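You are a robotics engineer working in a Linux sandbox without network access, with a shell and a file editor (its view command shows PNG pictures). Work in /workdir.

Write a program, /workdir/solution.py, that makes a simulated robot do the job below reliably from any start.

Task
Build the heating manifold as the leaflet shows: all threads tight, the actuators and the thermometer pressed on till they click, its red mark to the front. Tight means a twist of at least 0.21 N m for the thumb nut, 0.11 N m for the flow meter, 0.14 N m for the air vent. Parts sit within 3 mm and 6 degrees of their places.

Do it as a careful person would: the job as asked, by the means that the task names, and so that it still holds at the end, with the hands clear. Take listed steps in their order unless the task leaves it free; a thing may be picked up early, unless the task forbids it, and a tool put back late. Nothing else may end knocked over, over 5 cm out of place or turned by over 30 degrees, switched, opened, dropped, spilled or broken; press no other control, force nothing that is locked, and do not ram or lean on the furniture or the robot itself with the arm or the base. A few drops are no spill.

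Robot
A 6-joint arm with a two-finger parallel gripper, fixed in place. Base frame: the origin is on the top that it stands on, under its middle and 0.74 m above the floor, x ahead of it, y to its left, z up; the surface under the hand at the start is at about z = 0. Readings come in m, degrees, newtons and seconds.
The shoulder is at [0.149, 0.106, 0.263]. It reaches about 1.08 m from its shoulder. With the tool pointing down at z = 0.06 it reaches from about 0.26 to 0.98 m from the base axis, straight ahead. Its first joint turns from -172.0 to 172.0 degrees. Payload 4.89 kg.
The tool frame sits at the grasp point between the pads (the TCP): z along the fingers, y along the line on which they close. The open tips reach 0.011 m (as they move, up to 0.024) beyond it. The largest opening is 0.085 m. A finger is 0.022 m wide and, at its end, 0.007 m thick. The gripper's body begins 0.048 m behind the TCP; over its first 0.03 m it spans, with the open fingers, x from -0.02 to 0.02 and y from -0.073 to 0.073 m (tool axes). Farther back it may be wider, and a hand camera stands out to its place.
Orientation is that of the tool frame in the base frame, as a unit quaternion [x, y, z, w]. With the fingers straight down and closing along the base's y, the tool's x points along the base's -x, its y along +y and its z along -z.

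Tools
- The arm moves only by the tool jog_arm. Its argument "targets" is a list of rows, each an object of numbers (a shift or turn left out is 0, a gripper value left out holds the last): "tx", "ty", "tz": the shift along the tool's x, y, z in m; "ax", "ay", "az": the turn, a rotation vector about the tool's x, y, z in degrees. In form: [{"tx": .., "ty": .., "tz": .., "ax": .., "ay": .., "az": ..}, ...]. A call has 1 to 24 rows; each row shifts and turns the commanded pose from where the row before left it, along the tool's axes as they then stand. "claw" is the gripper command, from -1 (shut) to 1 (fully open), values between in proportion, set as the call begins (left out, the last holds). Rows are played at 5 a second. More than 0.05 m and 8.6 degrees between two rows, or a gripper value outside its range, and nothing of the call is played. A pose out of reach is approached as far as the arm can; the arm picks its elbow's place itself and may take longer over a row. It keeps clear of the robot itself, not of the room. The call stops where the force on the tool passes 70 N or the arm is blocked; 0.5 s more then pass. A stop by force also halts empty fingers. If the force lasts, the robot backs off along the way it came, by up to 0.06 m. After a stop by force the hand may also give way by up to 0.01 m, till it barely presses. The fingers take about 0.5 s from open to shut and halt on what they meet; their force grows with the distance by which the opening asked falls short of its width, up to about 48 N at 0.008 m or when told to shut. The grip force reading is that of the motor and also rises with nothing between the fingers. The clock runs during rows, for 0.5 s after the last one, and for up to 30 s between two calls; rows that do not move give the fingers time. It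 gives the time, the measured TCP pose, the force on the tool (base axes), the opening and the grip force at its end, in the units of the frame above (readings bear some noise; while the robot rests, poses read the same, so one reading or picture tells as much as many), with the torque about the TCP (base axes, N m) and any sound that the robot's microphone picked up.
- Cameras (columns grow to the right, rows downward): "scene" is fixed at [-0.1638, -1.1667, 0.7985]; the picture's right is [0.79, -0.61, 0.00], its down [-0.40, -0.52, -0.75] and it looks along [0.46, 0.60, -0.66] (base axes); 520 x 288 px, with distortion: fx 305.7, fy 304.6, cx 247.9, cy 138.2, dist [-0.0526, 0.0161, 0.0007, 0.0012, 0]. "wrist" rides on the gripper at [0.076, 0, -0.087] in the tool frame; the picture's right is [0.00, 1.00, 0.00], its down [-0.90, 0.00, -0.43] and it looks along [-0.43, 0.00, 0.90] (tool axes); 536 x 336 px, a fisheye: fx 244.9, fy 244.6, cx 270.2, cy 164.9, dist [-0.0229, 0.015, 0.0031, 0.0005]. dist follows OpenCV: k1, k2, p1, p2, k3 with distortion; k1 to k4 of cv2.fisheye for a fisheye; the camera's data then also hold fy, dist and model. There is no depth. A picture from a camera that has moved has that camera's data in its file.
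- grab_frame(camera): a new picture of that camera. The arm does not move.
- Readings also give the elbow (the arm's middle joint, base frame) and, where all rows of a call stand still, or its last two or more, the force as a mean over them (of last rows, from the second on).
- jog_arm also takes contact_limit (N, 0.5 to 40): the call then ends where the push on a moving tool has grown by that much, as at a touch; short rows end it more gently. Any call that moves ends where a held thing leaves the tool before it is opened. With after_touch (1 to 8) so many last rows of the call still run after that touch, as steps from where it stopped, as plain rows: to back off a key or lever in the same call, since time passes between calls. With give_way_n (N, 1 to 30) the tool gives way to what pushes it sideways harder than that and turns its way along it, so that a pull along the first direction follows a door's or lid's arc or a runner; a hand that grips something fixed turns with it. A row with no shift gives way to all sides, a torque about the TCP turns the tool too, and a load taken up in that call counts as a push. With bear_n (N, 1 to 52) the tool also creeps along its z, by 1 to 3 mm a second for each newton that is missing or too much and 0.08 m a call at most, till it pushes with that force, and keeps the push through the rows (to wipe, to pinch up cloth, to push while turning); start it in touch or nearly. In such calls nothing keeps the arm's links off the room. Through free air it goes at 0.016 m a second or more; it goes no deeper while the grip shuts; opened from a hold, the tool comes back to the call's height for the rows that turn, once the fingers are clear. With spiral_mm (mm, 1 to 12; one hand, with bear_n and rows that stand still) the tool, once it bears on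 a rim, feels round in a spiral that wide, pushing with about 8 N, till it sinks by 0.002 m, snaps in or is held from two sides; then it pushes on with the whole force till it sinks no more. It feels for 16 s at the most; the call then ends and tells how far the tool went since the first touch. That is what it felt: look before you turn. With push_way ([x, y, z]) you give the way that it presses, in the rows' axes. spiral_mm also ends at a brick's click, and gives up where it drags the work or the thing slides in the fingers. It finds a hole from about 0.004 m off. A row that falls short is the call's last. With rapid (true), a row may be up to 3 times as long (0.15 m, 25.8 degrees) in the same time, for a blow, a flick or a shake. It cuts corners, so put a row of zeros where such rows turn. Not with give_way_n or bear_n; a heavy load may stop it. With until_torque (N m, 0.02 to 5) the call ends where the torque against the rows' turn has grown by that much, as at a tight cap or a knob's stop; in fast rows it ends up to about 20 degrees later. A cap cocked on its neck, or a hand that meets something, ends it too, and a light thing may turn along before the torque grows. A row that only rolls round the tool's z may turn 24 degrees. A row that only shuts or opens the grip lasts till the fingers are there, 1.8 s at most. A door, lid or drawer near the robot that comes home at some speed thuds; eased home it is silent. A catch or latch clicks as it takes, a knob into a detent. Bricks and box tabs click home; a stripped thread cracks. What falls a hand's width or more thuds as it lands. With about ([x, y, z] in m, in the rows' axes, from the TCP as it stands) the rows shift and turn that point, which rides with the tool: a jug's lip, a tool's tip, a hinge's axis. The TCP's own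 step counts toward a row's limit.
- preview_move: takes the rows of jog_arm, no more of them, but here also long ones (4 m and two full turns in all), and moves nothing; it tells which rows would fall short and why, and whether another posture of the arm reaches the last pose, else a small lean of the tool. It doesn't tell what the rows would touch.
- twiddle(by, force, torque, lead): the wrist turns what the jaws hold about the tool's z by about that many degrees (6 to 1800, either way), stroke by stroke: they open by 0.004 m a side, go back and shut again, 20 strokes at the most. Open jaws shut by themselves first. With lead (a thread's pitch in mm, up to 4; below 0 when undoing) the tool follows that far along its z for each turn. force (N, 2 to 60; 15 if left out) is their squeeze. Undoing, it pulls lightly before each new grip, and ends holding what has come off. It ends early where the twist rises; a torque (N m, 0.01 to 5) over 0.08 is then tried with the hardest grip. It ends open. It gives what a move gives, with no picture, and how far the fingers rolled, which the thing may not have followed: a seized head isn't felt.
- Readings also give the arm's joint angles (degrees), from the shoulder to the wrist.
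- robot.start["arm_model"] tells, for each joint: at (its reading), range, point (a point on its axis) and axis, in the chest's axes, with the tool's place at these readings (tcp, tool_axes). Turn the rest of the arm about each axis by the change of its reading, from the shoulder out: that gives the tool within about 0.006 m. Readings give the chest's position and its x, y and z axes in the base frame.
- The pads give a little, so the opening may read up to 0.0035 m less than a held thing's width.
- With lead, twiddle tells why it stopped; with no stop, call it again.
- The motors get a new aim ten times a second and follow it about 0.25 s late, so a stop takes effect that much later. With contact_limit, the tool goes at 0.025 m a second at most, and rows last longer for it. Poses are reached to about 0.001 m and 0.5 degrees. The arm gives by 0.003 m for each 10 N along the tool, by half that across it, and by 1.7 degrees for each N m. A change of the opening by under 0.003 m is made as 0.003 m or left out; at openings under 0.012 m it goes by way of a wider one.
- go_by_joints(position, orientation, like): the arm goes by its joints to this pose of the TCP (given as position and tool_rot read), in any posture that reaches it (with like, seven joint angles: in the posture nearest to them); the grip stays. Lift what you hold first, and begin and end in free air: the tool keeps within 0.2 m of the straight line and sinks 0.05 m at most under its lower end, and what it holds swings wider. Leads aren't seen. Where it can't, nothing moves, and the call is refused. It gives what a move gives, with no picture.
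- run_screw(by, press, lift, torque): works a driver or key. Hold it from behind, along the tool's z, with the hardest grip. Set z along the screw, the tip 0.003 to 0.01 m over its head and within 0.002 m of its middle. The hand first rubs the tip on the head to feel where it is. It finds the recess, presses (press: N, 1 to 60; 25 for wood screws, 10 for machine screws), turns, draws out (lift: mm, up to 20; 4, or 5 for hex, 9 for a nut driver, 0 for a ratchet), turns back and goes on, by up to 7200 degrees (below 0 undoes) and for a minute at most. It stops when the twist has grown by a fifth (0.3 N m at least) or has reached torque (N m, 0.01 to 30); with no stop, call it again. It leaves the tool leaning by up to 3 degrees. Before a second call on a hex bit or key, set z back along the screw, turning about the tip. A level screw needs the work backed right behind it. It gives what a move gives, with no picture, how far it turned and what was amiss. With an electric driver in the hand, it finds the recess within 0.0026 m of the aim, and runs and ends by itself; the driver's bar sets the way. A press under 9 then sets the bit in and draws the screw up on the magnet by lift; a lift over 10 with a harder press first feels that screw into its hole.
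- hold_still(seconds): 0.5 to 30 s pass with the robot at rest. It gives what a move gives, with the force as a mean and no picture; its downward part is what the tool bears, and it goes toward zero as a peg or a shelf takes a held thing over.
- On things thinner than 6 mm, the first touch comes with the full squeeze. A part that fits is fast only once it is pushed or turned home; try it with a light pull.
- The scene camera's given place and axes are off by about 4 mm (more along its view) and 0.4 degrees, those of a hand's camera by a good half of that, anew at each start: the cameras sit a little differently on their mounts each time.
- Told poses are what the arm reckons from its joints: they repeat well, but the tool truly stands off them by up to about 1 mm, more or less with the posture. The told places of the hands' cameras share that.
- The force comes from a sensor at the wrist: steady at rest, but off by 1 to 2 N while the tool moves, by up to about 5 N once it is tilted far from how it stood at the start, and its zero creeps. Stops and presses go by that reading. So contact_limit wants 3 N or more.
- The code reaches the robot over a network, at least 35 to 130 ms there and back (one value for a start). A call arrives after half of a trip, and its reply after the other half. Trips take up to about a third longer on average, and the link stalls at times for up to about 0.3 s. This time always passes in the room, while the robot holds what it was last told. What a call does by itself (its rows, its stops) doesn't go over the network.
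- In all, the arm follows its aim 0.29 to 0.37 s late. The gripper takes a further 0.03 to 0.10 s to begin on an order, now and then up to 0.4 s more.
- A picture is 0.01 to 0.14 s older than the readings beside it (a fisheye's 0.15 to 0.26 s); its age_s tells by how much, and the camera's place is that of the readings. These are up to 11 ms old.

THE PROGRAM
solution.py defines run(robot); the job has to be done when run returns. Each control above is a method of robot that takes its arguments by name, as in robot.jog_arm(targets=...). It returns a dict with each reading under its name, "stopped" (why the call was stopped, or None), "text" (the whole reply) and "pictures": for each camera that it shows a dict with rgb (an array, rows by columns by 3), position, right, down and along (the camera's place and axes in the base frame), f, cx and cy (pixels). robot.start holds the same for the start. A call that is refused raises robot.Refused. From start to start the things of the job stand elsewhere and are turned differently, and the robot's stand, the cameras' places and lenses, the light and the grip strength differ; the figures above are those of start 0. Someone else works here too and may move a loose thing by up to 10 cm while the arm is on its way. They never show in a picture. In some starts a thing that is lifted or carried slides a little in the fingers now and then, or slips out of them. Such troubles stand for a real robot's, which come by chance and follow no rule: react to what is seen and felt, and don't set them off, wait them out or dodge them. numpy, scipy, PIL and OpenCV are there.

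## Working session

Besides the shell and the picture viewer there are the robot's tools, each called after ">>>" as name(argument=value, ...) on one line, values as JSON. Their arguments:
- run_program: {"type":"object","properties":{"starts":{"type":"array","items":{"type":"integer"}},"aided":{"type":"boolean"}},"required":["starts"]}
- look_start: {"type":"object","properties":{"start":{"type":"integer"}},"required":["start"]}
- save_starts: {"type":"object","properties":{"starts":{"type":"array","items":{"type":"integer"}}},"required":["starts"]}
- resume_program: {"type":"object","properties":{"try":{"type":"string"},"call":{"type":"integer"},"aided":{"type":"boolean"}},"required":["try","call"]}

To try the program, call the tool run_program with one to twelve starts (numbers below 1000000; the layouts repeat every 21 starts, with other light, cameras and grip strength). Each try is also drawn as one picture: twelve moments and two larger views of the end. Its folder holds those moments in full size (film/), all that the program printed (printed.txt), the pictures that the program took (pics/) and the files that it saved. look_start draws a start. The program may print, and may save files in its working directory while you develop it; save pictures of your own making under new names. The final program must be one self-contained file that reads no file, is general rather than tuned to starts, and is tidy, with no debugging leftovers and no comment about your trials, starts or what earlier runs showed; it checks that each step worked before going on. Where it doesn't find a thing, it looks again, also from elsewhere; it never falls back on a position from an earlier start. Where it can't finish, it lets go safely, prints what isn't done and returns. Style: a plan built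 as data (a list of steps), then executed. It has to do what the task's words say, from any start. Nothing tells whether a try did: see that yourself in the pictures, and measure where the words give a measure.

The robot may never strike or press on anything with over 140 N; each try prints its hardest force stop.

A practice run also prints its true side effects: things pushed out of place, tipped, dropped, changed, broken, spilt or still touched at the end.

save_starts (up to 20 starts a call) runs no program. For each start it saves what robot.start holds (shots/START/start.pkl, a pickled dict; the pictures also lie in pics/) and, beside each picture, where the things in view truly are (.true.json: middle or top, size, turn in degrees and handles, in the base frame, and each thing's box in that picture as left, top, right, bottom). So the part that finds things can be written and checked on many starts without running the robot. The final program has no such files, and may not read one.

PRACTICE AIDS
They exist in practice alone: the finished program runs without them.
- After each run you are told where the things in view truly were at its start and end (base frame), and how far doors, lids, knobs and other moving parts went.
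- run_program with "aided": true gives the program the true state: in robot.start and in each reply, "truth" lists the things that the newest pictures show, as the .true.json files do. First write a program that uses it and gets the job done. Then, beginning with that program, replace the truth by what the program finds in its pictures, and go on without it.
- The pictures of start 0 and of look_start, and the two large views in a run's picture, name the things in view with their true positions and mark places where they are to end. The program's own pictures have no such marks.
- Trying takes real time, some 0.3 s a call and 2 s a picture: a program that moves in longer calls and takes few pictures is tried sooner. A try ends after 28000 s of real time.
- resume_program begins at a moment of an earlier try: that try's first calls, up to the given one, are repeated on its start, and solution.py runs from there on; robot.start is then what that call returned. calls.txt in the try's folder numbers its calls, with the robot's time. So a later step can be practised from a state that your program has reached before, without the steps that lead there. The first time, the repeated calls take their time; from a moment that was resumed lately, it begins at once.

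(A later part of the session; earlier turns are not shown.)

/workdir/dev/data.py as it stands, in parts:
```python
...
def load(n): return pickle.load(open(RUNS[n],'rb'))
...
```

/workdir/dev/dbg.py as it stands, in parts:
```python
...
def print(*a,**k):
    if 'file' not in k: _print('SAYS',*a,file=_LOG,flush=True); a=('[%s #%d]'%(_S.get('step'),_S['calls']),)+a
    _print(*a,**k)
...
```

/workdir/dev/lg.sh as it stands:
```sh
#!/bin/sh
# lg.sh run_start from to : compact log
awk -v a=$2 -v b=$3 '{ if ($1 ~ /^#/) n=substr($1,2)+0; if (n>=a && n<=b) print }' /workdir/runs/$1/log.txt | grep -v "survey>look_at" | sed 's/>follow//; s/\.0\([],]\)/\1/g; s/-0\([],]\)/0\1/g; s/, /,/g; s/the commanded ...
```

>>> run_program(starts=[0,1,3,4,6,8,10,11], aided=true)

```text
start 0: the program ran to its end; ended at 1376 s after 533 calls; force stops 0; side effects: none; picture: runs/018_start0/film.png
truly, at the start (base frame, m): flow bar middle [0.318, -0.275, 0.052], turned 0.0 degrees; return bar middle [0.318, -0.195, 0.051], turned 0.0 degrees; clamp strap middle [0.237, -0.115, 0.019], turned -90.0 degrees; clamp strap middle [0.382, -0.081, 0.013], turned -64.0 degrees; lock ring middle [0.193, -0.552, 0.023], turned 102.0 degrees; adapter ring middle [0.19, -0.779, 0.018], turned -78.0 degrees; lock ring middle [0.097, -0.58, 0.011], turned -179.0 degrees; adapter ring middle [0.325, -0.863, 0.018], turned -94.0 degrees; lock ring middle [0.363, -0.782, 0.023], turned 124.0 degrees; adapter ring middle [0.436, -0.843, 0.018], turned -141.0 degrees; thumb nut middle [0.501, -0.904, 0.01], turned -91.0 degrees; thumb nut middle [0.487, -0.779, 0.02], turned 124.0 degrees; flow meter middle [0.2, -0.715, 0.05], turned -90.0 degrees; valve actuator middle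 [0.214, -0.907, 0.038], turned -12.0 degrees; flow meter middle [0.26, -0.715, 0.05], turned -90.0 degrees; valve actuator middle [0.313, -0.928, 0.038], turned -128.0 degrees
truly, at the end (base frame, m): flow bar middle [0.364, -0.511, 0.058], turned -90.0 degrees; return bar middle [0.275, -0.51, 0.056], turned -90.0 degrees; clamp strap middle [0.319, -0.405, 0.075], turned -90.0 degrees; clamp strap middle [0.32, -0.634, 0.075], turned -90.0 degrees; lock ring middle [0.365, -0.495, 0.089], turned 132.0 degrees; adapter ring middle [0.19, -0.779, 0.018], turned -78.0 degrees; lock ring middle [0.365, -0.595, 0.089], turned -133.0 degrees; adapter ring middle [0.545, -0.196, 0.006], turned -66.0 degrees; lock ring middle [0.365, -0.545, 0.089], turned 123.0 degrees; adapter ring middle [0.275, -0.495, 0.084], turned -6.0 degrees; thumb nut middle [0.32, -0.635, 0.09], turned 80.0 degrees; thumb nut middle [0.319, -0.405, 0.09], turned 72.0 degrees; flow meter middle [0.364, -0.495, 0.111], turned 79.0 degrees; valve actuator middle [0.214, -0.907, 0.038], turned -12.0 degrees; flow meter middle [0.365, -0.595, 0.111], turned 60.0 degrees; valve actuator middle [0.313, -0.928, 0.038], turned -128.0 degrees
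[3 #100] clamp strap: it isn't where it was
[13 #362] mark None
[15 #532] Stopped: the adapter ring could not be fitted. Not fitted: adapter ring, adapter ring, valve actuator, valve actuator, valve actuator
[15 #534] cpu 73

start 1: the program ran to its end; ended at 525 s after 388 calls; force stops 0; side effects: none; picture: runs/018_start1/film.png
truly, at the start (base frame, m): flow bar middle [0.318, -0.225, 0.052], turned 0.0 degrees; return bar middle [0.318, -0.145, 0.051], turned 0.0 degrees; clamp strap middle [0.237, -0.065, 0.019], turned -90.0 degrees; clamp strap middle [0.444, -0.014, 0.013], turned 22.0 degrees; lock ring middle [0.234, -0.725, 0.023], turned -136.0 degrees; adapter ring middle [0.068, -0.704, 0.006], turned -30.0 degrees; lock ring middle [0.126, -0.51, 0.015], turned -56.0 degrees; adapter ring middle [0.48, -0.858, 0.018], turned -86.0 degrees; lock ring middle [0.35, -0.712, 0.023], turned -12.0 degrees; adapter ring middle [0.405, -0.787, 0.018], turned 175.0 degrees; thumb nut middle [0.489, -0.791, 0.02], turned -58.0 degrees; thumb nut middle [0.322, -0.788, 0.02], turned -85.0 degrees; flow meter middle [0.2, -0.665, 0.05], turned -90.0 degrees; valve actuator middle [0.23, -0.87, 0.038], turned -90.0 degrees; flow meter middle [0.26, -0.665, 0.05], turned -90.0 degrees; valve actuator middle [0.32, -0.87, 0.038], turned -90.0 degrees
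truly, at the end (base frame, m): flow bar middle [0.344, -0.275, 0.041], turned -23.0 degrees; return bar middle [0.317, -0.145, 0.051], turned 0.0 degrees; clamp strap middle [0.237, -0.065, 0.019], turned -90.0 degrees; clamp strap middle [0.444, -0.014, 0.013], turned 22.0 degrees; lock ring middle [0.234, -0.725, 0.023], turned -136.0 degrees; adapter ring middle [0.068, -0.704, 0.006], turned -30.0 degrees; lock ring middle [0.126, -0.51, 0.015], turned -56.0 degrees; adapter ring middle [0.48, -0.858, 0.018], turned -86.0 degrees; lock ring middle [0.35, -0.712, 0.023], turned -12.0 degrees; adapter ring middle [0.405, -0.787, 0.018], turned 176.0 degrees; thumb nut middle [0.489, -0.791, 0.02], turned -58.0 degrees; thumb nut middle [0.322, -0.788, 0.02], turned -85.0 degrees; flow meter middle [0.2, -0.665, 0.05], turned -90.0 degrees; valve actuator middle [0.23, -0.87, 0.038], turned -90.0 degrees; flow meter middle [0.26, -0.665, 0.05], turned -90.0 degrees; valve actuator middle [0.32, -0.87, 0.038], turned -90.0 degrees
[0 #42] flow bar: it slipped out of the fingers
[0 #84] flow bar: it is nowhere to be seen
[0 #117] flow bar: it is nowhere to be seen
[0 #174] flow bar: it isn't where it was
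[0 #198] flow bar: it isn't where it was
[0 #222] flow bar: it isn't where it was
[0 #255] flow bar: it is nowhere to be seen
[0 #288] flow bar: it is nowhere to be seen
[0 #354] flow bar: it is nowhere to be seen
[0 #387] flow bar: it is nowhere to be seen
[0 #387] Stopped: the flow bar could not be fitted. Not fitted: flow bar, return bar, clamp strap, clamp strap, thumb nut, thumb nut, flow meter, flow meter, flow meter, lock ring, lock ring, lock ring, air vent, thermometer, adapter ring, adapter ring, adapter ring, valve actuator, valve actuator, valve actuator
[0 #389] cpu 140

start 3: the program ran to its end; ended at 1229 s after 406 calls; force stops 11, the hardest at 116 N; side effects: none; picture: runs/018_start3/film.png
truly, at the start (base frame, m): flow bar middle [0.318, -0.275, 0.052], turned 0.0 degrees; return bar middle [0.318, -0.195, 0.051], turned 0.0 degrees; clamp strap middle [0.237, -0.115, 0.019], turned -90.0 degrees; clamp strap middle [0.451, -0.098, 0.013], turned 160.0 degrees; lock ring middle [0.116, -0.558, 0.015], turned 93.0 degrees; adapter ring middle [0.063, -0.821, 0.006], turned 137.0 degrees; lock ring middle [0.125, -0.905, 0.011], turned 152.0 degrees; adapter ring middle [0.432, -0.84, 0.018], turned 145.0 degrees; lock ring middle [0.284, -0.865, 0.023], turned -14.0 degrees; adapter ring middle [0.489, -0.917, 0.018], turned -22.0 degrees; thumb nut middle [0.375, -0.764, 0.02], turned -29.0 degrees; thumb nut middle [0.315, -0.781, 0.02], turned 1.0 degrees; flow meter middle [0.2, -0.715, 0.05], turned -90.0 degrees; valve actuator middle [0.23, -0.92, 0.038], turned -90.0 degrees; flow meter middle [0.26, -0.715, 0.05], turned -90.0 degrees; valve actuator middle [0.32, -0.92, 0.038], turned -90.0 degrees
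truly, at the end (base frame, m): flow bar middle [0.377, -0.459, 0.058], turned -97.0 degrees; return bar middle [0.288, -0.448, 0.056], turned -98.0 degrees; clamp strap middle [0.346, -0.348, 0.075], turned -97.0 degrees; clamp strap middle [0.316, -0.577, 0.075], turned 83.0 degrees; lock ring middle [0.366, -0.543, 0.089], turned 113.0 degrees; adapter ring middle [0.298, -0.424, 0.093], turned 108.0 degrees; lock ring middle [0.373, -0.493, 0.089], turned 175.0 degrees; adapter ring middle [0.29, -0.432, 0.084], turned -102.0 degrees; lock ring middle [0.378, -0.443, 0.089], turned -6.0 degrees; adapter ring middle [0.489, -0.917, 0.018], turned -22.0 degrees; thumb nut middle [0.316, -0.577, 0.09], turned 28.0 degrees; thumb nut middle [0.346, -0.349, 0.09], turned 109.0 degrees; flow meter middle [0.379, -0.443, 0.111], turned 70.0 degrees; valve actuator middle [0.23, -0.92, 0.038], turned -90.0 degrees; flow meter middle [0.366, -0.543, 0.111], turned 55.0 degrees; valve actuator middle [0.32, -0.92, 0.038], turned -90.0 degrees
[13 #336] mark 1.3
[15 #373] adapter ring: the arm stopped: stopped in row 11: the force on the tool passed its limit at 84 N (the readings are from after the stop); the commanded pose is now the measured one
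[15 #376] adapter ring: the arm stopped: stopped in row 3: the force on the tool passed its limit at 97 N (the readings are from after the stop); the commanded pose is now the measured one
[15 #379] adapter ring: the arm stopped: stopped in row 3: the force on the tool passed its limit at 85 N (the readings are from after the stop); the commanded pose is now the measured one
[15 #382] adapter ring: the arm stopped: stopped in row 3: the force on the tool passed its limit at 85 N (the readings are from after the stop); the commanded pose is now the measured one
[15 #385] adapter ring: the arm stopped: stopped in row 3: the force on the tool passed its limit at 106 N (the readings are from after the stop); the commanded pose is now the measured one
[15 #388] adapter ring: the arm stopped: stopped in row 3: the force on the tool passed its limit at 84 N (the readings are from after the stop); the commanded pose is now the measured one
[15 #391] adapter ring: the arm stopped: stopped in row 3: the force on the tool passed its limit at 97 N (the readings are from after the stop); the commanded pose is now the measured one
[15 #394] adapter ring: the arm stopped: stopped in row 3: the force on the tool passed its limit at 116 N (the readings are from after the stop); the commanded pose is now the measured one
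[15 #397] adapter ring: the arm stopped: stopped in row 3: the force on the tool passed its limit at 84 N (the readings are from after the stop); the commanded pose is now the measured one
[15 #400] adapter ring: the arm stopped: stopped in row 3: the force on the tool passed its limit at 85 N (the readings are from after the stop); the commanded pose is now the measured one
[15 #400] Stopped: the adapter ring could not be fitted. Not fitted: adapter ring, adapter ring, valve actuator, valve actuator, valve actuator
[15 #407] cpu 51

start 4: the program ran to its end; ended at 1400 s after 515 calls; force stops 0; side effects: none; picture: runs/018_start4/film.png
truly, at the start (base frame, m): flow bar middle [0.318, -0.275, 0.052], turned 0.0 degrees; return bar middle [0.318, -0.195, 0.051], turned 0.0 degrees; clamp strap middle [0.237, -0.115, 0.019], turned -90.0 degrees; clamp strap middle [0.431, -0.09, 0.013], turned -130.0 degrees; lock ring middle [0.136, -0.59, 0.017], turned 144.0 degrees; adapter ring middle [0.146, -0.768, 0.017], turned 35.0 degrees; lock ring middle [0.236, -0.848, 0.023], turned -167.0 degrees; adapter ring middle [0.32, -0.847, 0.018], turned -90.0 degrees; lock ring middle [0.307, -0.773, 0.023], turned 97.0 degrees; adapter ring middle [0.448, -0.842, 0.018], turned 131.0 degrees; thumb nut middle [0.386, -0.78, 0.02], turned -90.0 degrees; thumb nut middle [0.501, -0.745, 0.013], turned -74.0 degrees; flow meter middle [0.2, -0.715, 0.05], turned -90.0 degrees; valve actuator middle [0.23, -0.92, 0.038], turned -90.0 degrees; flow meter middle [0.26, -0.715, 0.05], turned -90.0 degrees; valve actuator middle [0.309, -0.925, 0.038], turned 157.0 degrees
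truly, at the end (base frame, m): flow bar middle [0.364, -0.51, 0.058], turned -90.0 degrees; return bar middle [0.274, -0.51, 0.056], turned -90.0 degrees; clamp strap middle [0.32, -0.405, 0.075], turned -90.0 degrees; clamp strap middle [0.319, -0.634, 0.075], turned -90.0 degrees; lock ring middle [0.365, -0.594, 0.089], turned -122.0 degrees; adapter ring middle [0.143, -0.768, 0.015], turned 33.0 degrees; lock ring middle [0.365, -0.494, 0.089], turned -151.0 degrees; adapter ring middle [0.32, -0.847, 0.018], turned -90.0 degrees; lock ring middle [0.364, -0.544, 0.089], turned 112.0 degrees; adapter ring middle [0.545, -0.195, 0.006], turned -80.0 degrees; thumb nut middle [0.32, -0.404, 0.09], turned -110.0 degrees; thumb nut middle [0.319, -0.634, 0.09], turned 161.0 degrees; flow meter middle [0.365, -0.545, 0.111], turned 62.0 degrees; valve actuator middle [0.23, -0.92, 0.038], turned -90.0 degrees; flow meter middle [0.365, -0.595, 0.111], turned 64.0 degrees; valve actuator middle [0.309, -0.925, 0.038], turned 157.0 degrees
[13 #369] mark None
[14 #514] Stopped: the adapter ring could not be fitted. Not fitted: adapter ring, adapter ring, adapter ring, valve actuator, valve actuator, valve actuator
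[14 #516] cpu 85

start 6: the program ran to its end; ended at 1214 s after 401 calls; force stops 11, the hardest at 114 N; side effects: none; picture: runs/018_start6/film.png
truly, at the start (base frame, m): flow bar middle [0.318, -0.275, 0.052], turned 0.0 degrees; return bar middle [0.318, -0.195, 0.051], turned 0.0 degrees; clamp strap middle [0.237, -0.115, 0.019], turned -90.0 degrees; clamp strap middle [0.402, -0.09, 0.019], turned 99.0 degrees; lock ring middle [0.138, -0.726, 0.017], turned -102.0 degrees; adapter ring middle [0.101, -0.565, 0.006], turned -66.0 degrees; lock ring middle [0.195, -0.773, 0.023], turned -96.0 degrees; adapter ring middle [0.499, -0.887, 0.014], turned 163.0 degrees; lock ring middle [0.348, -0.866, 0.023], turned -136.0 degrees; adapter ring middle [0.41, -0.847, 0.018], turned -90.0 degrees; thumb nut middle [0.386, -0.78, 0.02], turned -90.0 degrees; thumb nut middle [0.436, -0.769, 0.02], turned -31.0 degrees; flow meter middle [0.2, -0.715, 0.05], turned -90.0 degrees; valve actuator middle [0.23, -0.92, 0.038], turned -90.0 degrees; flow meter middle [0.26, -0.715, 0.05], turned -90.0 degrees; valve actuator middle [0.316, -0.935, 0.038], turned 113.0 degrees
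truly, at the end (base frame, m): flow bar middle [0.372, -0.472, 0.058], turned -94.0 degrees; return bar middle [0.283, -0.466, 0.056], turned -94.0 degrees; clamp strap middle [0.335, -0.363, 0.075], turned -94.0 degrees; clamp strap middle [0.319, -0.593, 0.075], turned 86.0 degrees; lock ring middle [0.366, -0.556, 0.089], turned -37.0 degrees; adapter ring middle [0.291, -0.432, 0.092], turned -2.0 degrees; lock ring middle [0.37, -0.507, 0.089], turned -85.0 degrees; adapter ring middle [0.501, -0.887, 0.014], turned 164.0 degrees; lock ring middle [0.373, -0.456, 0.089], turned -125.0 degrees; adapter ring middle [0.283, -0.451, 0.084], turned -107.0 degrees; thumb nut middle [0.319, -0.593, 0.09], turned 78.0 degrees; thumb nut middle [0.335, -0.363, 0.09], turned -116.0 degrees; flow meter middle [0.373, -0.456, 0.111], turned 72.0 degrees; valve actuator middle [0.23, -0.92, 0.038], turned -90.0 degrees; flow meter middle [0.366, -0.556, 0.111], turned 58.0 degrees; valve actuator middle [0.316, -0.935, 0.038], turned 113.0 degrees
[13 #326] mark -1.0
[15 #368] adapter ring: the arm stopped: stopped in row 9: the force on the tool passed its limit at 109 N (the readings are from after the stop); the commanded pose is now the measured one
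[15 #371] adapter ring: the arm stopped: stopped in row 3: the force on the tool passed its limit at 84 N (the readings are from after the stop); the commanded pose is now the measured one
[15 #374] adapter ring: the arm stopped: stopped in row 3: the force on the tool passed its limit at 84 N (the readings are from after the stop); the commanded pose is now the measured one
[15 #377] adapter ring: the arm stopped: stopped in row 3: the force on the tool passed its limit at 98 N (the readings are from after the stop); the commanded pose is now the measured one
[15 #380] adapter ring: the arm stopped: stopped in row 3: the force on the tool passed its limit at 85 N (the readings are from after the stop); the commanded pose is now the measured one
[15 #383] adapter ring: the arm stopped: stopped in row 3: the force on the tool passed its limit at 114 N (the readings are from after the stop); the commanded pose is now the measured one
[15 #386] adapter ring: the arm stopped: stopped in row 3: the force on the tool passed its limit at 84 N (the readings are from after the stop); the commanded pose is now the measured one
[15 #389] adapter ring: the arm stopped: stopped in row 3: the force on the tool passed its limit at 98 N (the readings are from after the stop); the commanded pose is now the measured one
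[15 #392] adapter ring: the arm stopped: stopped in row 3: the force on the tool passed its limit at 111 N (the readings are from after the stop); the commanded pose is now the measured one
[15 #395] adapter ring: the arm stopped: stopped in row 3: the force on the tool passed its limit at 95 N (the readings are from after the stop); the commanded pose is now the measured one
[15 #395] Stopped: the adapter ring could not be fitted. Not fitted: adapter ring, adapter ring, valve actuator, valve actuator, valve actuator
[15 #402] cpu 47

start 8: the program ran to its end; ended at 1361 s after 474 calls; force stops 8, the hardest at 130 N; side effects: none; picture: runs/018_start8/film.png
truly, at the start (base frame, m): flow bar middle [0.318, -0.275, 0.052], turned 0.0 degrees; return bar middle [0.318, -0.195, 0.051], turned 0.0 degrees; clamp strap middle [0.237, -0.115, 0.019], turned -90.0 degrees; clamp strap middle [0.433, -0.064, 0.013], turned -172.0 degrees; lock ring middle [0.124, -0.804, 0.011], turned -37.0 degrees; adapter ring middle [0.051, -0.617, 0.006], turned -90.0 degrees; lock ring middle [0.167, -0.599, 0.023], turned -160.0 degrees; adapter ring middle [0.32, -0.847, 0.018], turned -90.0 degrees; lock ring middle [0.319, -0.78, 0.023], turned -90.0 degrees; adapter ring middle [0.427, -0.84, 0.018], turned 72.0 degrees; thumb nut middle [0.367, -0.774, 0.02], turned -156.0 degrees; thumb nut middle [0.486, -0.923, 0.02], turned -113.0 degrees; flow meter middle [0.2, -0.715, 0.05], turned -90.0 degrees; valve actuator middle [0.239, -0.919, 0.038], turned 13.0 degrees; flow meter middle [0.26, -0.715, 0.05], turned -90.0 degrees; valve actuator middle [0.32, -0.92, 0.038], turned -90.0 degrees
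truly, at the end (base frame, m): flow bar middle [0.449, -0.361, 0.058], turned -126.0 degrees; return bar middle [0.376, -0.308, 0.056], turned -126.0 degrees; clamp strap middle [0.474, -0.248, 0.075], turned -125.0 degrees; clamp strap middle [0.341, -0.436, 0.075], turned 55.0 degrees; lock ring middle [0.429, -0.389, 0.089], turned -42.0 degrees; adapter ring middle [0.263, -0.474, 0.018], turned -26.0 degrees; lock ring middle [0.4, -0.429, 0.089], turned -81.0 degrees; adapter ring middle [0.384, -0.295, 0.084], turned 156.0 degrees; thumb nut middle [0.34, -0.436, 0.09], turned -133.0 degrees; thumb nut middle [0.474, -0.249, 0.09], turned 2.0 degrees; flow meter middle [0.458, -0.348, 0.111], turned 43.0 degrees; valve actuator middle [0.3, -0.846, 0.038], turned 10.0 degrees; flow meter middle [0.429, -0.389, 0.111], turned 18.0 degrees; valve actuator middle [0.38, -0.851, 0.038], turned -93.0 degrees; flow meter middle [0.4, -0.429, 0.111], turned -5.0 degrees; valve actuator middle [0.47, -0.857, 0.038], turned -93.0 degrees
[5 #154] thumb nut: the fingers missed it
[13 #352] mark None
[15 #395] adapter ring: it slipped out of the fingers
[15 #415] adapter ring: the arm stopped: stopped in row 18: the force on the tool passed its limit at 85 N (the readings are from after the stop); the commanded pose is now the measured one
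[15 #416] adapter ring: it slipped out of the fingers
[15 #461] adapter ring: the arm stopped: stopped in row 10: the force on the tool passed its limit at 128 N (the readings are from after the stop); the commanded pose is now the measured one
[15 #463] adapter ring: the arm stopped: stopped in row 3: the force on the tool passed its limit at 76 N (the readings are from after the stop); the commanded pose is now the measured one
[15 #465] adapter ring: the arm stopped: stopped in row 4: the force on the tool passed its limit at 130 N (the readings are from after the stop); the commanded pose is now the measured one
[15 #467] adapter ring: the arm stopped: stopped in row 3: the force on the tool passed its limit at 100 N (the readings are from after the stop); the commanded pose is now the measured one
[15 #469] adapter ring: the arm stopped: stopped in row 3: the force on the tool passed its limit at 125 N (the readings are from after the stop); the commanded pose is now the measured one
[15 #471] adapter ring: the arm stopped: stopped in row 3: the force on the tool passed its limit at 84 N (the readings are from after the stop); the commanded pose is now the measured one
[15 #473] adapter ring: the arm stopped: stopped in row 2: the force on the tool passed its limit at 99 N (the readings are from after the stop); the commanded pose is now the measured one
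[15 #473] Stopped: the adapter ring could not be fitted. Not fitted: adapter ring, adapter ring, valve actuator, valve actuator, valve actuator
[15 #475] cpu 84

start 10: the program ran to its end; ended at 1145 s after 342 calls; force stops 1, the hardest at 102 N; side effects: none; picture: runs/018_start10/film.png
truly, at the start (base frame, m): flow bar middle [0.318, -0.275, 0.052], turned 0.0 degrees; return bar middle [0.318, -0.195, 0.051], turned 0.0 degrees; clamp strap middle [0.237, -0.115, 0.019], turned -90.0 degrees; clamp strap middle [0.456, -0.076, 0.01], turned -107.0 degrees; lock ring middle [0.106, -0.646, 0.011], turned -92.0 degrees; adapter ring middle [0.002, -0.864, 0.006], turned -14.0 degrees; lock ring middle [0.115, -0.711, 0.011], turned -48.0 degrees; adapter ring middle [0.32, -0.847, 0.018], turned -90.0 degrees; lock ring middle [0.31, -0.762, 0.023], turned 0.0 degrees; adapter ring middle [0.446, -0.853, 0.018], turned -166.0 degrees; thumb nut middle [0.385, -0.798, 0.02], turned -109.0 degrees; thumb nut middle [0.448, -0.78, 0.02], turned -90.0 degrees; flow meter middle [0.2, -0.715, 0.05], turned -90.0 degrees; valve actuator middle [0.246, -0.923, 0.038], turned 90.0 degrees; flow meter middle [0.26, -0.715, 0.05], turned -90.0 degrees; valve actuator middle [0.32, -0.92, 0.038], turned -90.0 degrees
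truly, at the end (base frame, m): flow bar middle [0.368, -0.509, 0.058], turned -91.0 degrees; return bar middle [0.278, -0.507, 0.056], turned -91.0 degrees; clamp strap middle [0.324, -0.403, 0.075], turned -91.0 degrees; clamp strap middle [0.321, -0.632, 0.075], turned -91.0 degrees; lock ring middle [0.367, -0.543, 0.089], turned -63.0 degrees; adapter ring middle [0.002, -0.864, 0.006], turned -14.0 degrees; lock ring middle [0.368, -0.492, 0.089], turned -3.0 degrees; adapter ring middle [0.32, -0.847, 0.018], turned -90.0 degrees; lock ring middle [0.366, -0.592, 0.089], turned -1.0 degrees; adapter ring middle [0.446, -0.853, 0.018], turned -166.0 degrees; thumb nut middle [0.325, -0.403, 0.09], turned -155.0 degrees; thumb nut middle [0.321, -0.632, 0.09], turned 42.0 degrees; flow meter middle [0.368, -0.493, 0.111], turned -24.0 degrees; valve actuator middle [0.246, -0.923, 0.038], turned 90.0 degrees; flow meter middle [0.366, -0.593, 0.111], turned 59.0 degrees; valve actuator middle [0.32, -0.92, 0.038], turned -90.0 degrees
[13 #335] Stopped: row 9 steps farther than a row can; nothing moved. Not fitted: thermometer, adapter ring, adapter ring, adapter ring, valve actuator, valve actuator, valve actuator
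[13 #342] cpu 42

start 11: the program ran to its end; ended at 683 s after 340 calls; force stops 0; side effects: none; picture: runs/018_start11/film.png
truly, at the start (base frame, m): flow bar middle [0.318, -0.175, 0.052], turned 0.0 degrees; return bar middle [0.318, -0.095, 0.051], turned 0.0 degrees; clamp strap middle [0.237, -0.015, 0.019], turned -90.0 degrees; clamp strap middle [0.429, 0.006, 0.013], turned 140.0 degrees; lock ring middle [0.182, -0.391, 0.023], turned 27.0 degrees; adapter ring middle [0.144, -0.703, 0.016], turned -57.0 degrees; lock ring middle [0.106, -0.395, 0.011], turned 38.0 degrees; adapter ring middle [0.32, -0.747, 0.018], turned -90.0 degrees; lock ring middle [0.319, -0.68, 0.023], turned -90.0 degrees; adapter ring middle [0.432, -0.754, 0.018], turned -102.0 degrees; thumb nut middle [0.446, -0.701, 0.02], turned -6.0 degrees; thumb nut middle [0.499, -0.72, 0.013], turned -144.0 degrees; flow meter middle [0.2, -0.615, 0.05], turned -90.0 degrees; valve actuator middle [0.218, -0.81, 0.038], turned 6.0 degrees; flow meter middle [0.26, -0.615, 0.05], turned -90.0 degrees; valve actuator middle [0.32, -0.82, 0.038], turned -90.0 degrees
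truly, at the end (base frame, m): flow bar middle [0.365, -0.41, 0.058], turned -90.0 degrees; return bar middle [0.275, -0.41, 0.057], turned -90.0 degrees; clamp strap middle [0.32, -0.304, 0.075], turned -90.0 degrees; clamp strap middle [0.32, -0.535, 0.076], turned 90.0 degrees; lock ring middle [0.182, -0.391, 0.023], turned 27.0 degrees; adapter ring middle [0.143, -0.703, 0.015], turned -56.0 degrees; lock ring middle [0.106, -0.395, 0.011], turned 38.0 degrees; adapter ring middle [0.32, -0.747, 0.018], turned -90.0 degrees; lock ring middle [0.319, -0.68, 0.023], turned -90.0 degrees; adapter ring middle [0.432, -0.754, 0.018], turned -102.0 degrees; thumb nut middle [0.32, -0.305, 0.09], turned -49.0 degrees; thumb nut middle [0.546, -0.094, 0.014], turned -90.0 degrees; flow meter middle [0.2, -0.615, 0.05], turned -90.0 degrees; valve actuator middle [0.218, -0.81, 0.038], turned 7.0 degrees; flow meter middle [0.26, -0.615, 0.05], turned -90.0 degrees; valve actuator middle [0.32, -0.82, 0.038], turned -90.0 degrees
[5 #156] thumb nut: it slipped out of the fingers
[5 #180] thumb nut: the fingers missed it
[5 #202] thumb nut: the fingers missed it
[5 #226] thumb nut: it isn't where it was
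[5 #247] thumb nut: there is none that the hand can get at
[5 #256] thumb nut: there is none that the hand can get at
[5 #281] thumb nut: there is none that the hand can get at
[5 #290] thumb nut: it isn't where it was
[5 #301] thumb nut: the fingers missed it
[5 #339] Stopped: the thumb nut could not be fitted. Not fitted: thumb nut, flow meter, flow meter, flow meter, lock ring, lock ring, lock ring, air vent, thermometer, adapter ring, adapter ring, adapter ring, valve actuator, valve actuator, valve actuator
[5 #341] cpu 92
```

```bash
cd /workdir; dev/lg.sh 018_start3 345 380 190
```

```text
 #345 t1166 insert>travel [-47.2,23.8,138.9] r23 l6 F [1,-1,0] w34.4/21 
 #346 look 58 insert
  hold [-0.6,-0.2,29.5] lean 5.1 true-est [0.3,-0.5,0.6] tilt 1/0
  host True [-45.94,-0.11,41.2] 89.99 true-est [0.4,-0.2,-2] tilt 0/0
 #347 t1168 insert>advance>feel_to [-46.1,22.4,131.8] r23 l5 F [1,-1,0] w34.4/21 
 #348 t1169 insert>advance>feel_to [-46.5,23.2,128.9] r22 l5 F [1,-1,0] w34.4/20 
 #349 t1170 insert>advance>feel_to [-45.6,22.2,126.7] r23 l5 F [1,-2,0] w34.4/21 
 #350 t1171 insert>advance>feel_to [-47.2,23.8,124.8] r22 l5 F [1,-2,-1] w34.4/21 
 #351 t1173 insert>advance>feel_to [-46.6,22.8,107.2] r23 l5 F [0,-2,0] w34.4/21 stopped in row 9: touch
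 #352 t1175 let_go>claw [-46.5,22.8,107.1] r23 l5 F [1,-1,0] w42.8/0 
 #353 t1176 let_go>withdraw [-47,23.4,150.6] r23 l5 F [1,-2,-1] w42.8/0 
 #354 look 59 confirm
  confirm 0.65 true-est [0.5,-0.3,0.9] tilt 0/0 
STEP 15 adapter ring cpu 49
 #356 t1179 fetch>approach>travel [-256.5,-299,72.9] r20 l0 F [0,-1,-1] w48.9/0 
 #357 look 60 fetch>approach
  refresh adapter ring 0.75 [-258,-300,6] true-est [0.1,-0.9,0] tilt 0/0
 #358 t1182 fetch>take>advance>feel_to [-257.2,-299.9,43.2] r21 l0 F [1,-1,0] w48.9/0 
 #359 t1183 fetch>take>advance>feel_to [-257.3,-300.1,38.7] r21 l0 F [1,-2,0] w48.9/0 
 #360 t1184 fetch>take>advance>feel_to [-257.9,-299.6,37.9] r21 l0 F [1,-2,0] w48.9/0 
 #361 t1185 fetch>take>advance>feel_to [-257.3,-300.2,36.7] r21 l0 F [0,-1,0] w48.9/0 
 #362 t1187 fetch>take>advance>feel_to [-257.3,-300.1,28.1] r21 l0 F [1,-2,0] w48.9/0 
 #363 t1188 fetch>take>claw [-257.3,-300.1,28.3] r21 l0 F [1,-2,0] w34.4/21 
 #364 t1189 fetch>take [-257.9,-299.4,47.5] r21 l0 F [1,-2,-1] w34.4/21 
  took lean 0 cost 0 in hand [0.3,0,28.2]
 #366 t1193 insert>travel [-45.8,-25.2,137.6] r23 l0 F [0,-2,0] w34.4/21 
 #367 look 61 insert
  hold [0.5,-0.2,28.7] lean 1.1 true-est [0.2,-0.5,0.2] tilt 1/0
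  host True [-50.59,-0.12,41.2] 89.79 true-est [5,-0.6,-2] tilt 0/0
 #369 t1195 insert>travel [-49.8,-25.9,137.3] r25 l1 F [1,-2,0] w34.4/21 
 #370 look 62 insert
  hold [0.6,0.1,29] lean 1.9 true-est [0.2,-0.2,0.8] tilt 1/1
  host False [-84.58,-1.79,41.2] 87.98 true-est [38.5,-3.2,-2] tilt 0/0
 #372 t1198 put_down>travel [-25.1,95.6,115.5] r74 l2 F [0,-2,4] w34.9/24 stopped in row 11: the force on the tool passed its limit at 84 N (the readings are from after the stop); 
SAYS adapter ring: the arm stopped: stopped in row 11: the force on the tool passed its limit at 84 N (the readings are from after the stop); 
 #373 t1200 recover [-25.1,95.7,115.5] r74 l3 F [0,-2,4] w34.9/23 
 #375 t1201 put_down>travel [-24.9,95.2,115.4] r74 l2 F [0,-1,7] w34.9/23 stopped in row 3: the force on the tool passed its limit at 97 N (the readings are from after the stop); 
SAYS adapter ring: the arm stopped: stopped in row 3: the force on the tool passed its limit at 97 N (the readings are from after the stop); 
 #376 t1202 recover [-24.8,95.3,115.4] r74 l2 F [0,-1,6] w34.9/23 
 #378 t1203 put_down>travel [-24.7,95.1,115.4] r74 l3 F [0,-1,6] w34.9/24 stopped in row 3: the force on the tool passed its limit at 85 N (the readings are from after the stop); 
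SAYS adapter ring: the arm stopped: stopped in row 3: the force on the tool passed its limit at 85 N (the readings are from after the stop); 
 #379 t1205 recover [-24.7,95.2,115.5] r74 l3 F [0,-1,6] w34.9/23 
```

```bash
cd /workdir; dev/lg.sh 018_start0 378 425 190
```

```text
 #378 t1163 insert>advance>feel_to [-45.8,22.6,125.8] r8 l5 F [0,-1,1] w35.5/24 
 #379 t1164 insert>advance>feel_to [-44.9,21.8,123.6] r9 l5 F [0,-1,1] w35.5/24 
 #380 t1167 insert>advance>feel_to [-45,21.9,105.9] r9 l5 F [0,0,1] w35.5/24 stopped in row 10: touch
 #381 t1168 let_go>claw [-45,21.9,105.9] r9 l5 F [0,0,1] w42.3/0 
 #382 t1170 let_go>withdraw [-45.3,22.2,148.7] r9 l5 F [0,0,0] w42.3/0 
 #383 look 61 confirm
  confirm 0.73 true-est [0.3,0.4,0.8] tilt 0/0 
STEP 15 adapter ring cpu 46
 #385 t1173 fetch>approach>travel [3.8,-342.9,85.2] r9 l0 F [0,-1,1] w48.5/0 
 #386 look 62 fetch>approach
  refresh adapter ring 0.76 [5,-343,18] true-est [0.2,0.7,0] tilt 0/0
 #387 t1176 fetch>take>advance>feel_to [4.6,-343.5,54.3] r8 l0 F [0,0,1] w48.5/0 
 #388 t1178 fetch>take>advance>feel_to [4.7,-343.3,39.3] r8 l0 F [0,0,2] w48.5/0 
 #389 t1179 fetch>take>claw [4.7,-343.3,39.8] r8 l0 F [0,0,2] w35.5/29 
 #390 t1180 fetch>take [4.5,-343.3,59.6] r8 l0 F [0,0,1] w35.5/29 
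  took lean 0 cost 0 in hand [0.1,0,27.8]
 #392 t1185 insert>travel [-47.2,-24.7,136.7] r8 l0 F [0,0,1] w35.5/28 
 #393 look 63 insert
  hold [0.4,0,27.9] lean 0.7 true-est [0.1,0.9,0.2] tilt 1/0
  host True [-43.23,-0.16,41.2] 90.00 true-est [-2,0.8,-2.1] tilt 0/0
 #395 t1187 insert>travel [-44.9,-25,136.5] r37 l1 F [0,0,1] w35.5/28 
 #396 look 64 insert
  hold [0.4,0,28.1] lean 1.5 true-est [-0.2,0.5,0.6] tilt 1/1
  host False [-29.19,0.1,41.2] 90.17 true-est [-16,1.6,-2.1] tilt 0/0
 #398 t1193 put_down>travel [221.7,326.5,94.6] r23 l2 F [0,0,2] w35.5/28 
 #399 t1194 put_down>travel [221.5,326.5,44.7] r23 l1 F [1,0,1] w35.5/28 
 #400 t1197 put_down>feel_to [221.9,325.8,27.4] r23 l2 F [0,0,2] w35.5/28 stopped in row 9: touch
 #401 t1198 put_down>let_go>claw [221.8,325.8,27.3] r23 l2 F [0,0,2] w42.8/0 
 #402 t1199 put_down>let_go>withdraw [221.3,326.5,57.4] r23 l2 F [0,-1,1] w42.8/0 
 #404 t1202 fetch>approach>travel [220.8,325.4,73.7] r23 l0 F [0,0,1] w48.8/0 
 #405 look 65 fetch>approach
  refresh adapter ring 0.70 [222,326,6] true-est [-0.8,0.1,0] tilt 0/0
 #406 t1206 fetch>take>advance>feel_to [222,326.8,42.3] r23 l0 F [0,0,2] w48.8/0 
 #407 t1207 fetch>take>advance>feel_to [221.7,326,39.4] r23 l0 F [0,0,2] w48.8/0 
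 #408 t1208 fetch>take>advance>feel_to [222.1,326.8,38.3] r23 l0 F [0,0,2] w48.8/0 
 #409 t1209 fetch>take>advance>feel_to [220.7,326.5,36.1] r23 l0 F [0,0,1] w48.8/0 
 #410 t1210 fetch>take>advance>feel_to [220.8,326.6,27.4] r23 l0 F [0,0,2] w48.8/0 
 #411 t1212 fetch>take>claw [220.7,326.6,27.5] r23 l0 F [0,0,2] w35.5/28 
 #412 t1213 fetch>take [220.6,326.8,47.6] r23 l0 F [0,0,1] w35.5/28 
  took lean 0 cost 0 in hand [-0.6,0,27.5]
 #414 t1214 put_down>travel [223.9,325.5,47.4] r23 l0 F [0,0,1] w35.5/28 
 #415 t1217 put_down>feel_to [223.8,325.2,27.4] r23 l0 F [0,0,2] w35.5/28 stopped in row 10: touch
 #416 t1218 put_down>let_go>claw [223.8,325.2,27.4] r23 l0 F [0,0,2] w42.8/0 
 #417 t1219 put_down>let_go>withdraw [223.9,325.3,57.7] r23 l0 F [0,0,1] w42.8/0 
 #419 t1222 fetch>approach>travel [224.2,325,73.1] r23 l0 F [0,-1,2] w48.8/0 
 #420 look 66 fetch>approach
  refresh adapter ring 0.70 [224,325,6] true-est [-0.5,0,0] tilt 0/0
 #421 t1225 fetch>take>advance>feel_to [224.6,324.3,42.5] r23 l0 F [0,0,2] w48.5/0 
 #422 t1226 fetch>take>advance>feel_to [225,324.5,39.6] r23 l0 F [0,0,2] w48.8/0 
 #423 t1228 fetch>take>advance>feel_to [223.3,324.4,37.1] r23 l0 F [0,0,2] w48.8/0 
 #424 t1229 fetch>take>advance>feel_to [224.9,324.7,36.3] r23 l0 F [0,-1,1] w48.8/0 
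 #425 t1230 fetch>take>advance>feel_to [224.9,324.5,28] r23 l0 F [0,0,1] w48.8/0 
```

```bash
cd /workdir; python - <<'E'
import pickle,numpy as np
for n in ('018_start3','018_start10','016_start2'):
    R=pickle.load(open(f'runs/{n}/views.pkl','rb'))
    print(n,['%d:%.0e'%(r['step'],abs(np.linalg.det(r['plate'][:3,:3])-1)) for r in R if r['who']=='confirm'])
E
dev/lg.sh 018_start10 322 345 190; dev/lg.sh 018_start1 28 60 190
```

```text
018_start3 ['0:2e-15', '1:1e-14', '2:1e-13', '3:1e-12', '4:9e-12', '5:8e-11', '6:7e-10', '7:7e-09', '8:6e-08', '9:5e-07', '10:5e-06', '11:4e-05', '12:4e-04', '13:4e-03', '14:3e-02']
018_start10 ['0:2e-16', '1:3e-15', '2:2e-14', '3:2e-13', '4:2e-12', '5:2e-11', '6:1e-09', '7:1e-08', '8:1e-07', '9:1e-06', '10:9e-06', '11:8e-05', '12:7e-03']
016_start2 ['0:6e-16', '1:2e-15', '2:5e-15', '3:2e-14', '4:5e-14', '5:1e-13', '6:1e-11', '7:3e-11', '8:1e-10', '9:3e-10', '10:9e-10', '11:3e-09', '12:8e-09', '13:2e-08', '14:2e-07', '15:7e-07', '16:2e-06', '17:6e-06', '18:2e-05', '19:5e-05']
 #322 t1118 fetch>take>advance>feel_to [119.9,-196.1,63.6] r153 l0 F [0,1,-1] w54.8/0 
 #323 t1120 fetch>take>advance>feel_to [119,-195.3,61.4] r153 l0 F [0,0,-1] w54.8/0 
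 #324 t1122 fetch>take>advance>feel_to [119,-195.1,51.5] r153 l0 F [0,0,0] w54.5/0 
 #325 t1123 fetch>take>back_off [118.9,-195.1,53.5] r153 l0 F [0,0,-1] w54.8/0 
 #326 t1125 fetch>take>claw [118.9,-195.1,53.6] r153 l0 F [0,0,0] w40.0/42 
 #327 t1126 fetch>take [118.7,-195.4,73.1] r153 l0 F [0,0,-1] w40.0/42 
  took lean 0 cost 0 in hand [0.4,0,38.6]
 #329 t1131 insert>travel [42.3,76.5,149.5] r154 l0 F [-1,0,-1] w40.0/43 
 #330 look 53 insert
  hold [-0.2,-0.1,39.3] lean 0.5 no truth
  host True [44,1.37,41.2] 89.56 true-est [0,-1.9,-0.1] tilt 0/0
 #332 t1132 insert>travel [43.5,84.2,150] r152 l1 F [0,0,-1] w40.0/42 
 #333 look 54 insert
  hold [0,0.2,39.5] lean 0.5 no truth
  host False [42.77,-3.35,41.2] 89.74 true-est [1.3,-13.2,-0.1] tilt 0/0
SAYS Stopped: row 9 steps farther than a row can; nothing moved. Not fitted: thermometer,adapter ring,adapter ring,adapter ring,valve actuator,valve actuator,valve actuator
 #336 t1138 stand_clear>put_down>travel [-90,85.6,92.9] r27 l44 F [-3,0,3] w40.0/42 stopped in row 23: the force on the tool passed its limit at 102 N (the readings are from after the stop);
 #337 t1139 stand_clear>feel_to [-91.3,85.3,91.3] r27 l44 F [-5,-1,0] w40.0/42 stopped in row 3: touch
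 #338 t1141 stand_clear>let_go>claw [-90.5,85.2,91.6] r28 l44 F [-4,0,0] w48.8/0 
 #339 t1142 stand_clear>let_go>withdraw [-89.7,85.6,121.5] r28 l44 F [-3,1,-2] w48.5/0 
 #340 t1143 stand_clear [-90.3,85.9,161.5] r27 l44 F [-1,0,-1] w48.5/0 
 #341 t1145 stand_clear [-90.3,86.1,260.7] r28 l44 F [-1,0,-1] w48.5/0 
SAYS cpu 42
  search 9 missing [] return 0.71 [7,324,61] t0 | flow b 0.65 [8,244,61] t0 | clamp  0.80 [-83,404,16] t3 | clamp  0.78 [123,456,14] t8 | flow m 0.85 [-120,-196,50] t0 | thermo 0.82 [119,-19
STEP 0 flow bar cpu 27
 #31 t62 fetch>approach>travel [7.3,244.3,116.3] r-62 l0 F [0,-2,0] w49.5/0 
 #32 look 11 fetch>approach
  refresh flow bar 0.62 [7,245,61] true-est [0.9,-0.5,0.1] tilt 0/0
 #33 t65 fetch>take>advance>feel_to [6.8,244.6,86.2] r-63 l0 F [0,-1,0] w49.5/0 
 #34 t66 fetch>take>advance>feel_to [7.6,245.3,83] r-62 l0 F [-1,-1,0] w49.5/0 
 #35 t68 fetch>take>advance>feel_to [6.7,244.7,80.9] r-63 l1 F [0,-1,0] w49.5/0 
 #36 t69 fetch>take>advance>feel_to [7.1,244.7,79.1] r-62 l0 F [0,0,0] w49.5/0 
 #37 t70 fetch>take>advance>feel_to [7.1,244.7,72] r-62 l0 F [-1,0,1] w49.5/0 
 #38 t72 fetch>take>claw [7.1,244.9,72.1] r-62 l0 F [0,0,1] w36.0/35 
 #39 t73 fetch>take [6.9,245.4,92] r-63 l0 F [0,0,-7] w36.0/35 
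  took lean 0 cost 0 in hand [0,0,37]
 #41 t76 insert>travel [28.2,113.4,174.9] r-19 l1 F [0,0,0] w26.7/0 stopped in row 11: the held thing left the tool; 
SAYS flow bar: it slipped out of the fingers
 #42 t77 recover [28.4,113.2,174.8] r-19 l0 F [0,0,0] w26.7/0 
 #43 t78 recover>claw [28.4,113.2,174.8] r-19 l0 F [0,0,0] w41.6/0 
 #44 t80 recover>withdraw [28.6,113.7,199.9] r-19 l0 F [0,0,-1] w41.6/0 
 #46 t81 recover>look_around>look_at>travel [9.7,134.9,183.5] r-20 l0 F [0,0,0] w0.0/32 
 #47 look 12 recover>look_around>look_at
 #49 t84 recover>look_around>look_at>travel [10.4,90.6,183.5] r-122 l0 F [0,0,1] w0.0/32 
 #50 look 13 recover>look_around>look_at
  sits no 0.29
  search 2 missing ['flow bar'] 
```

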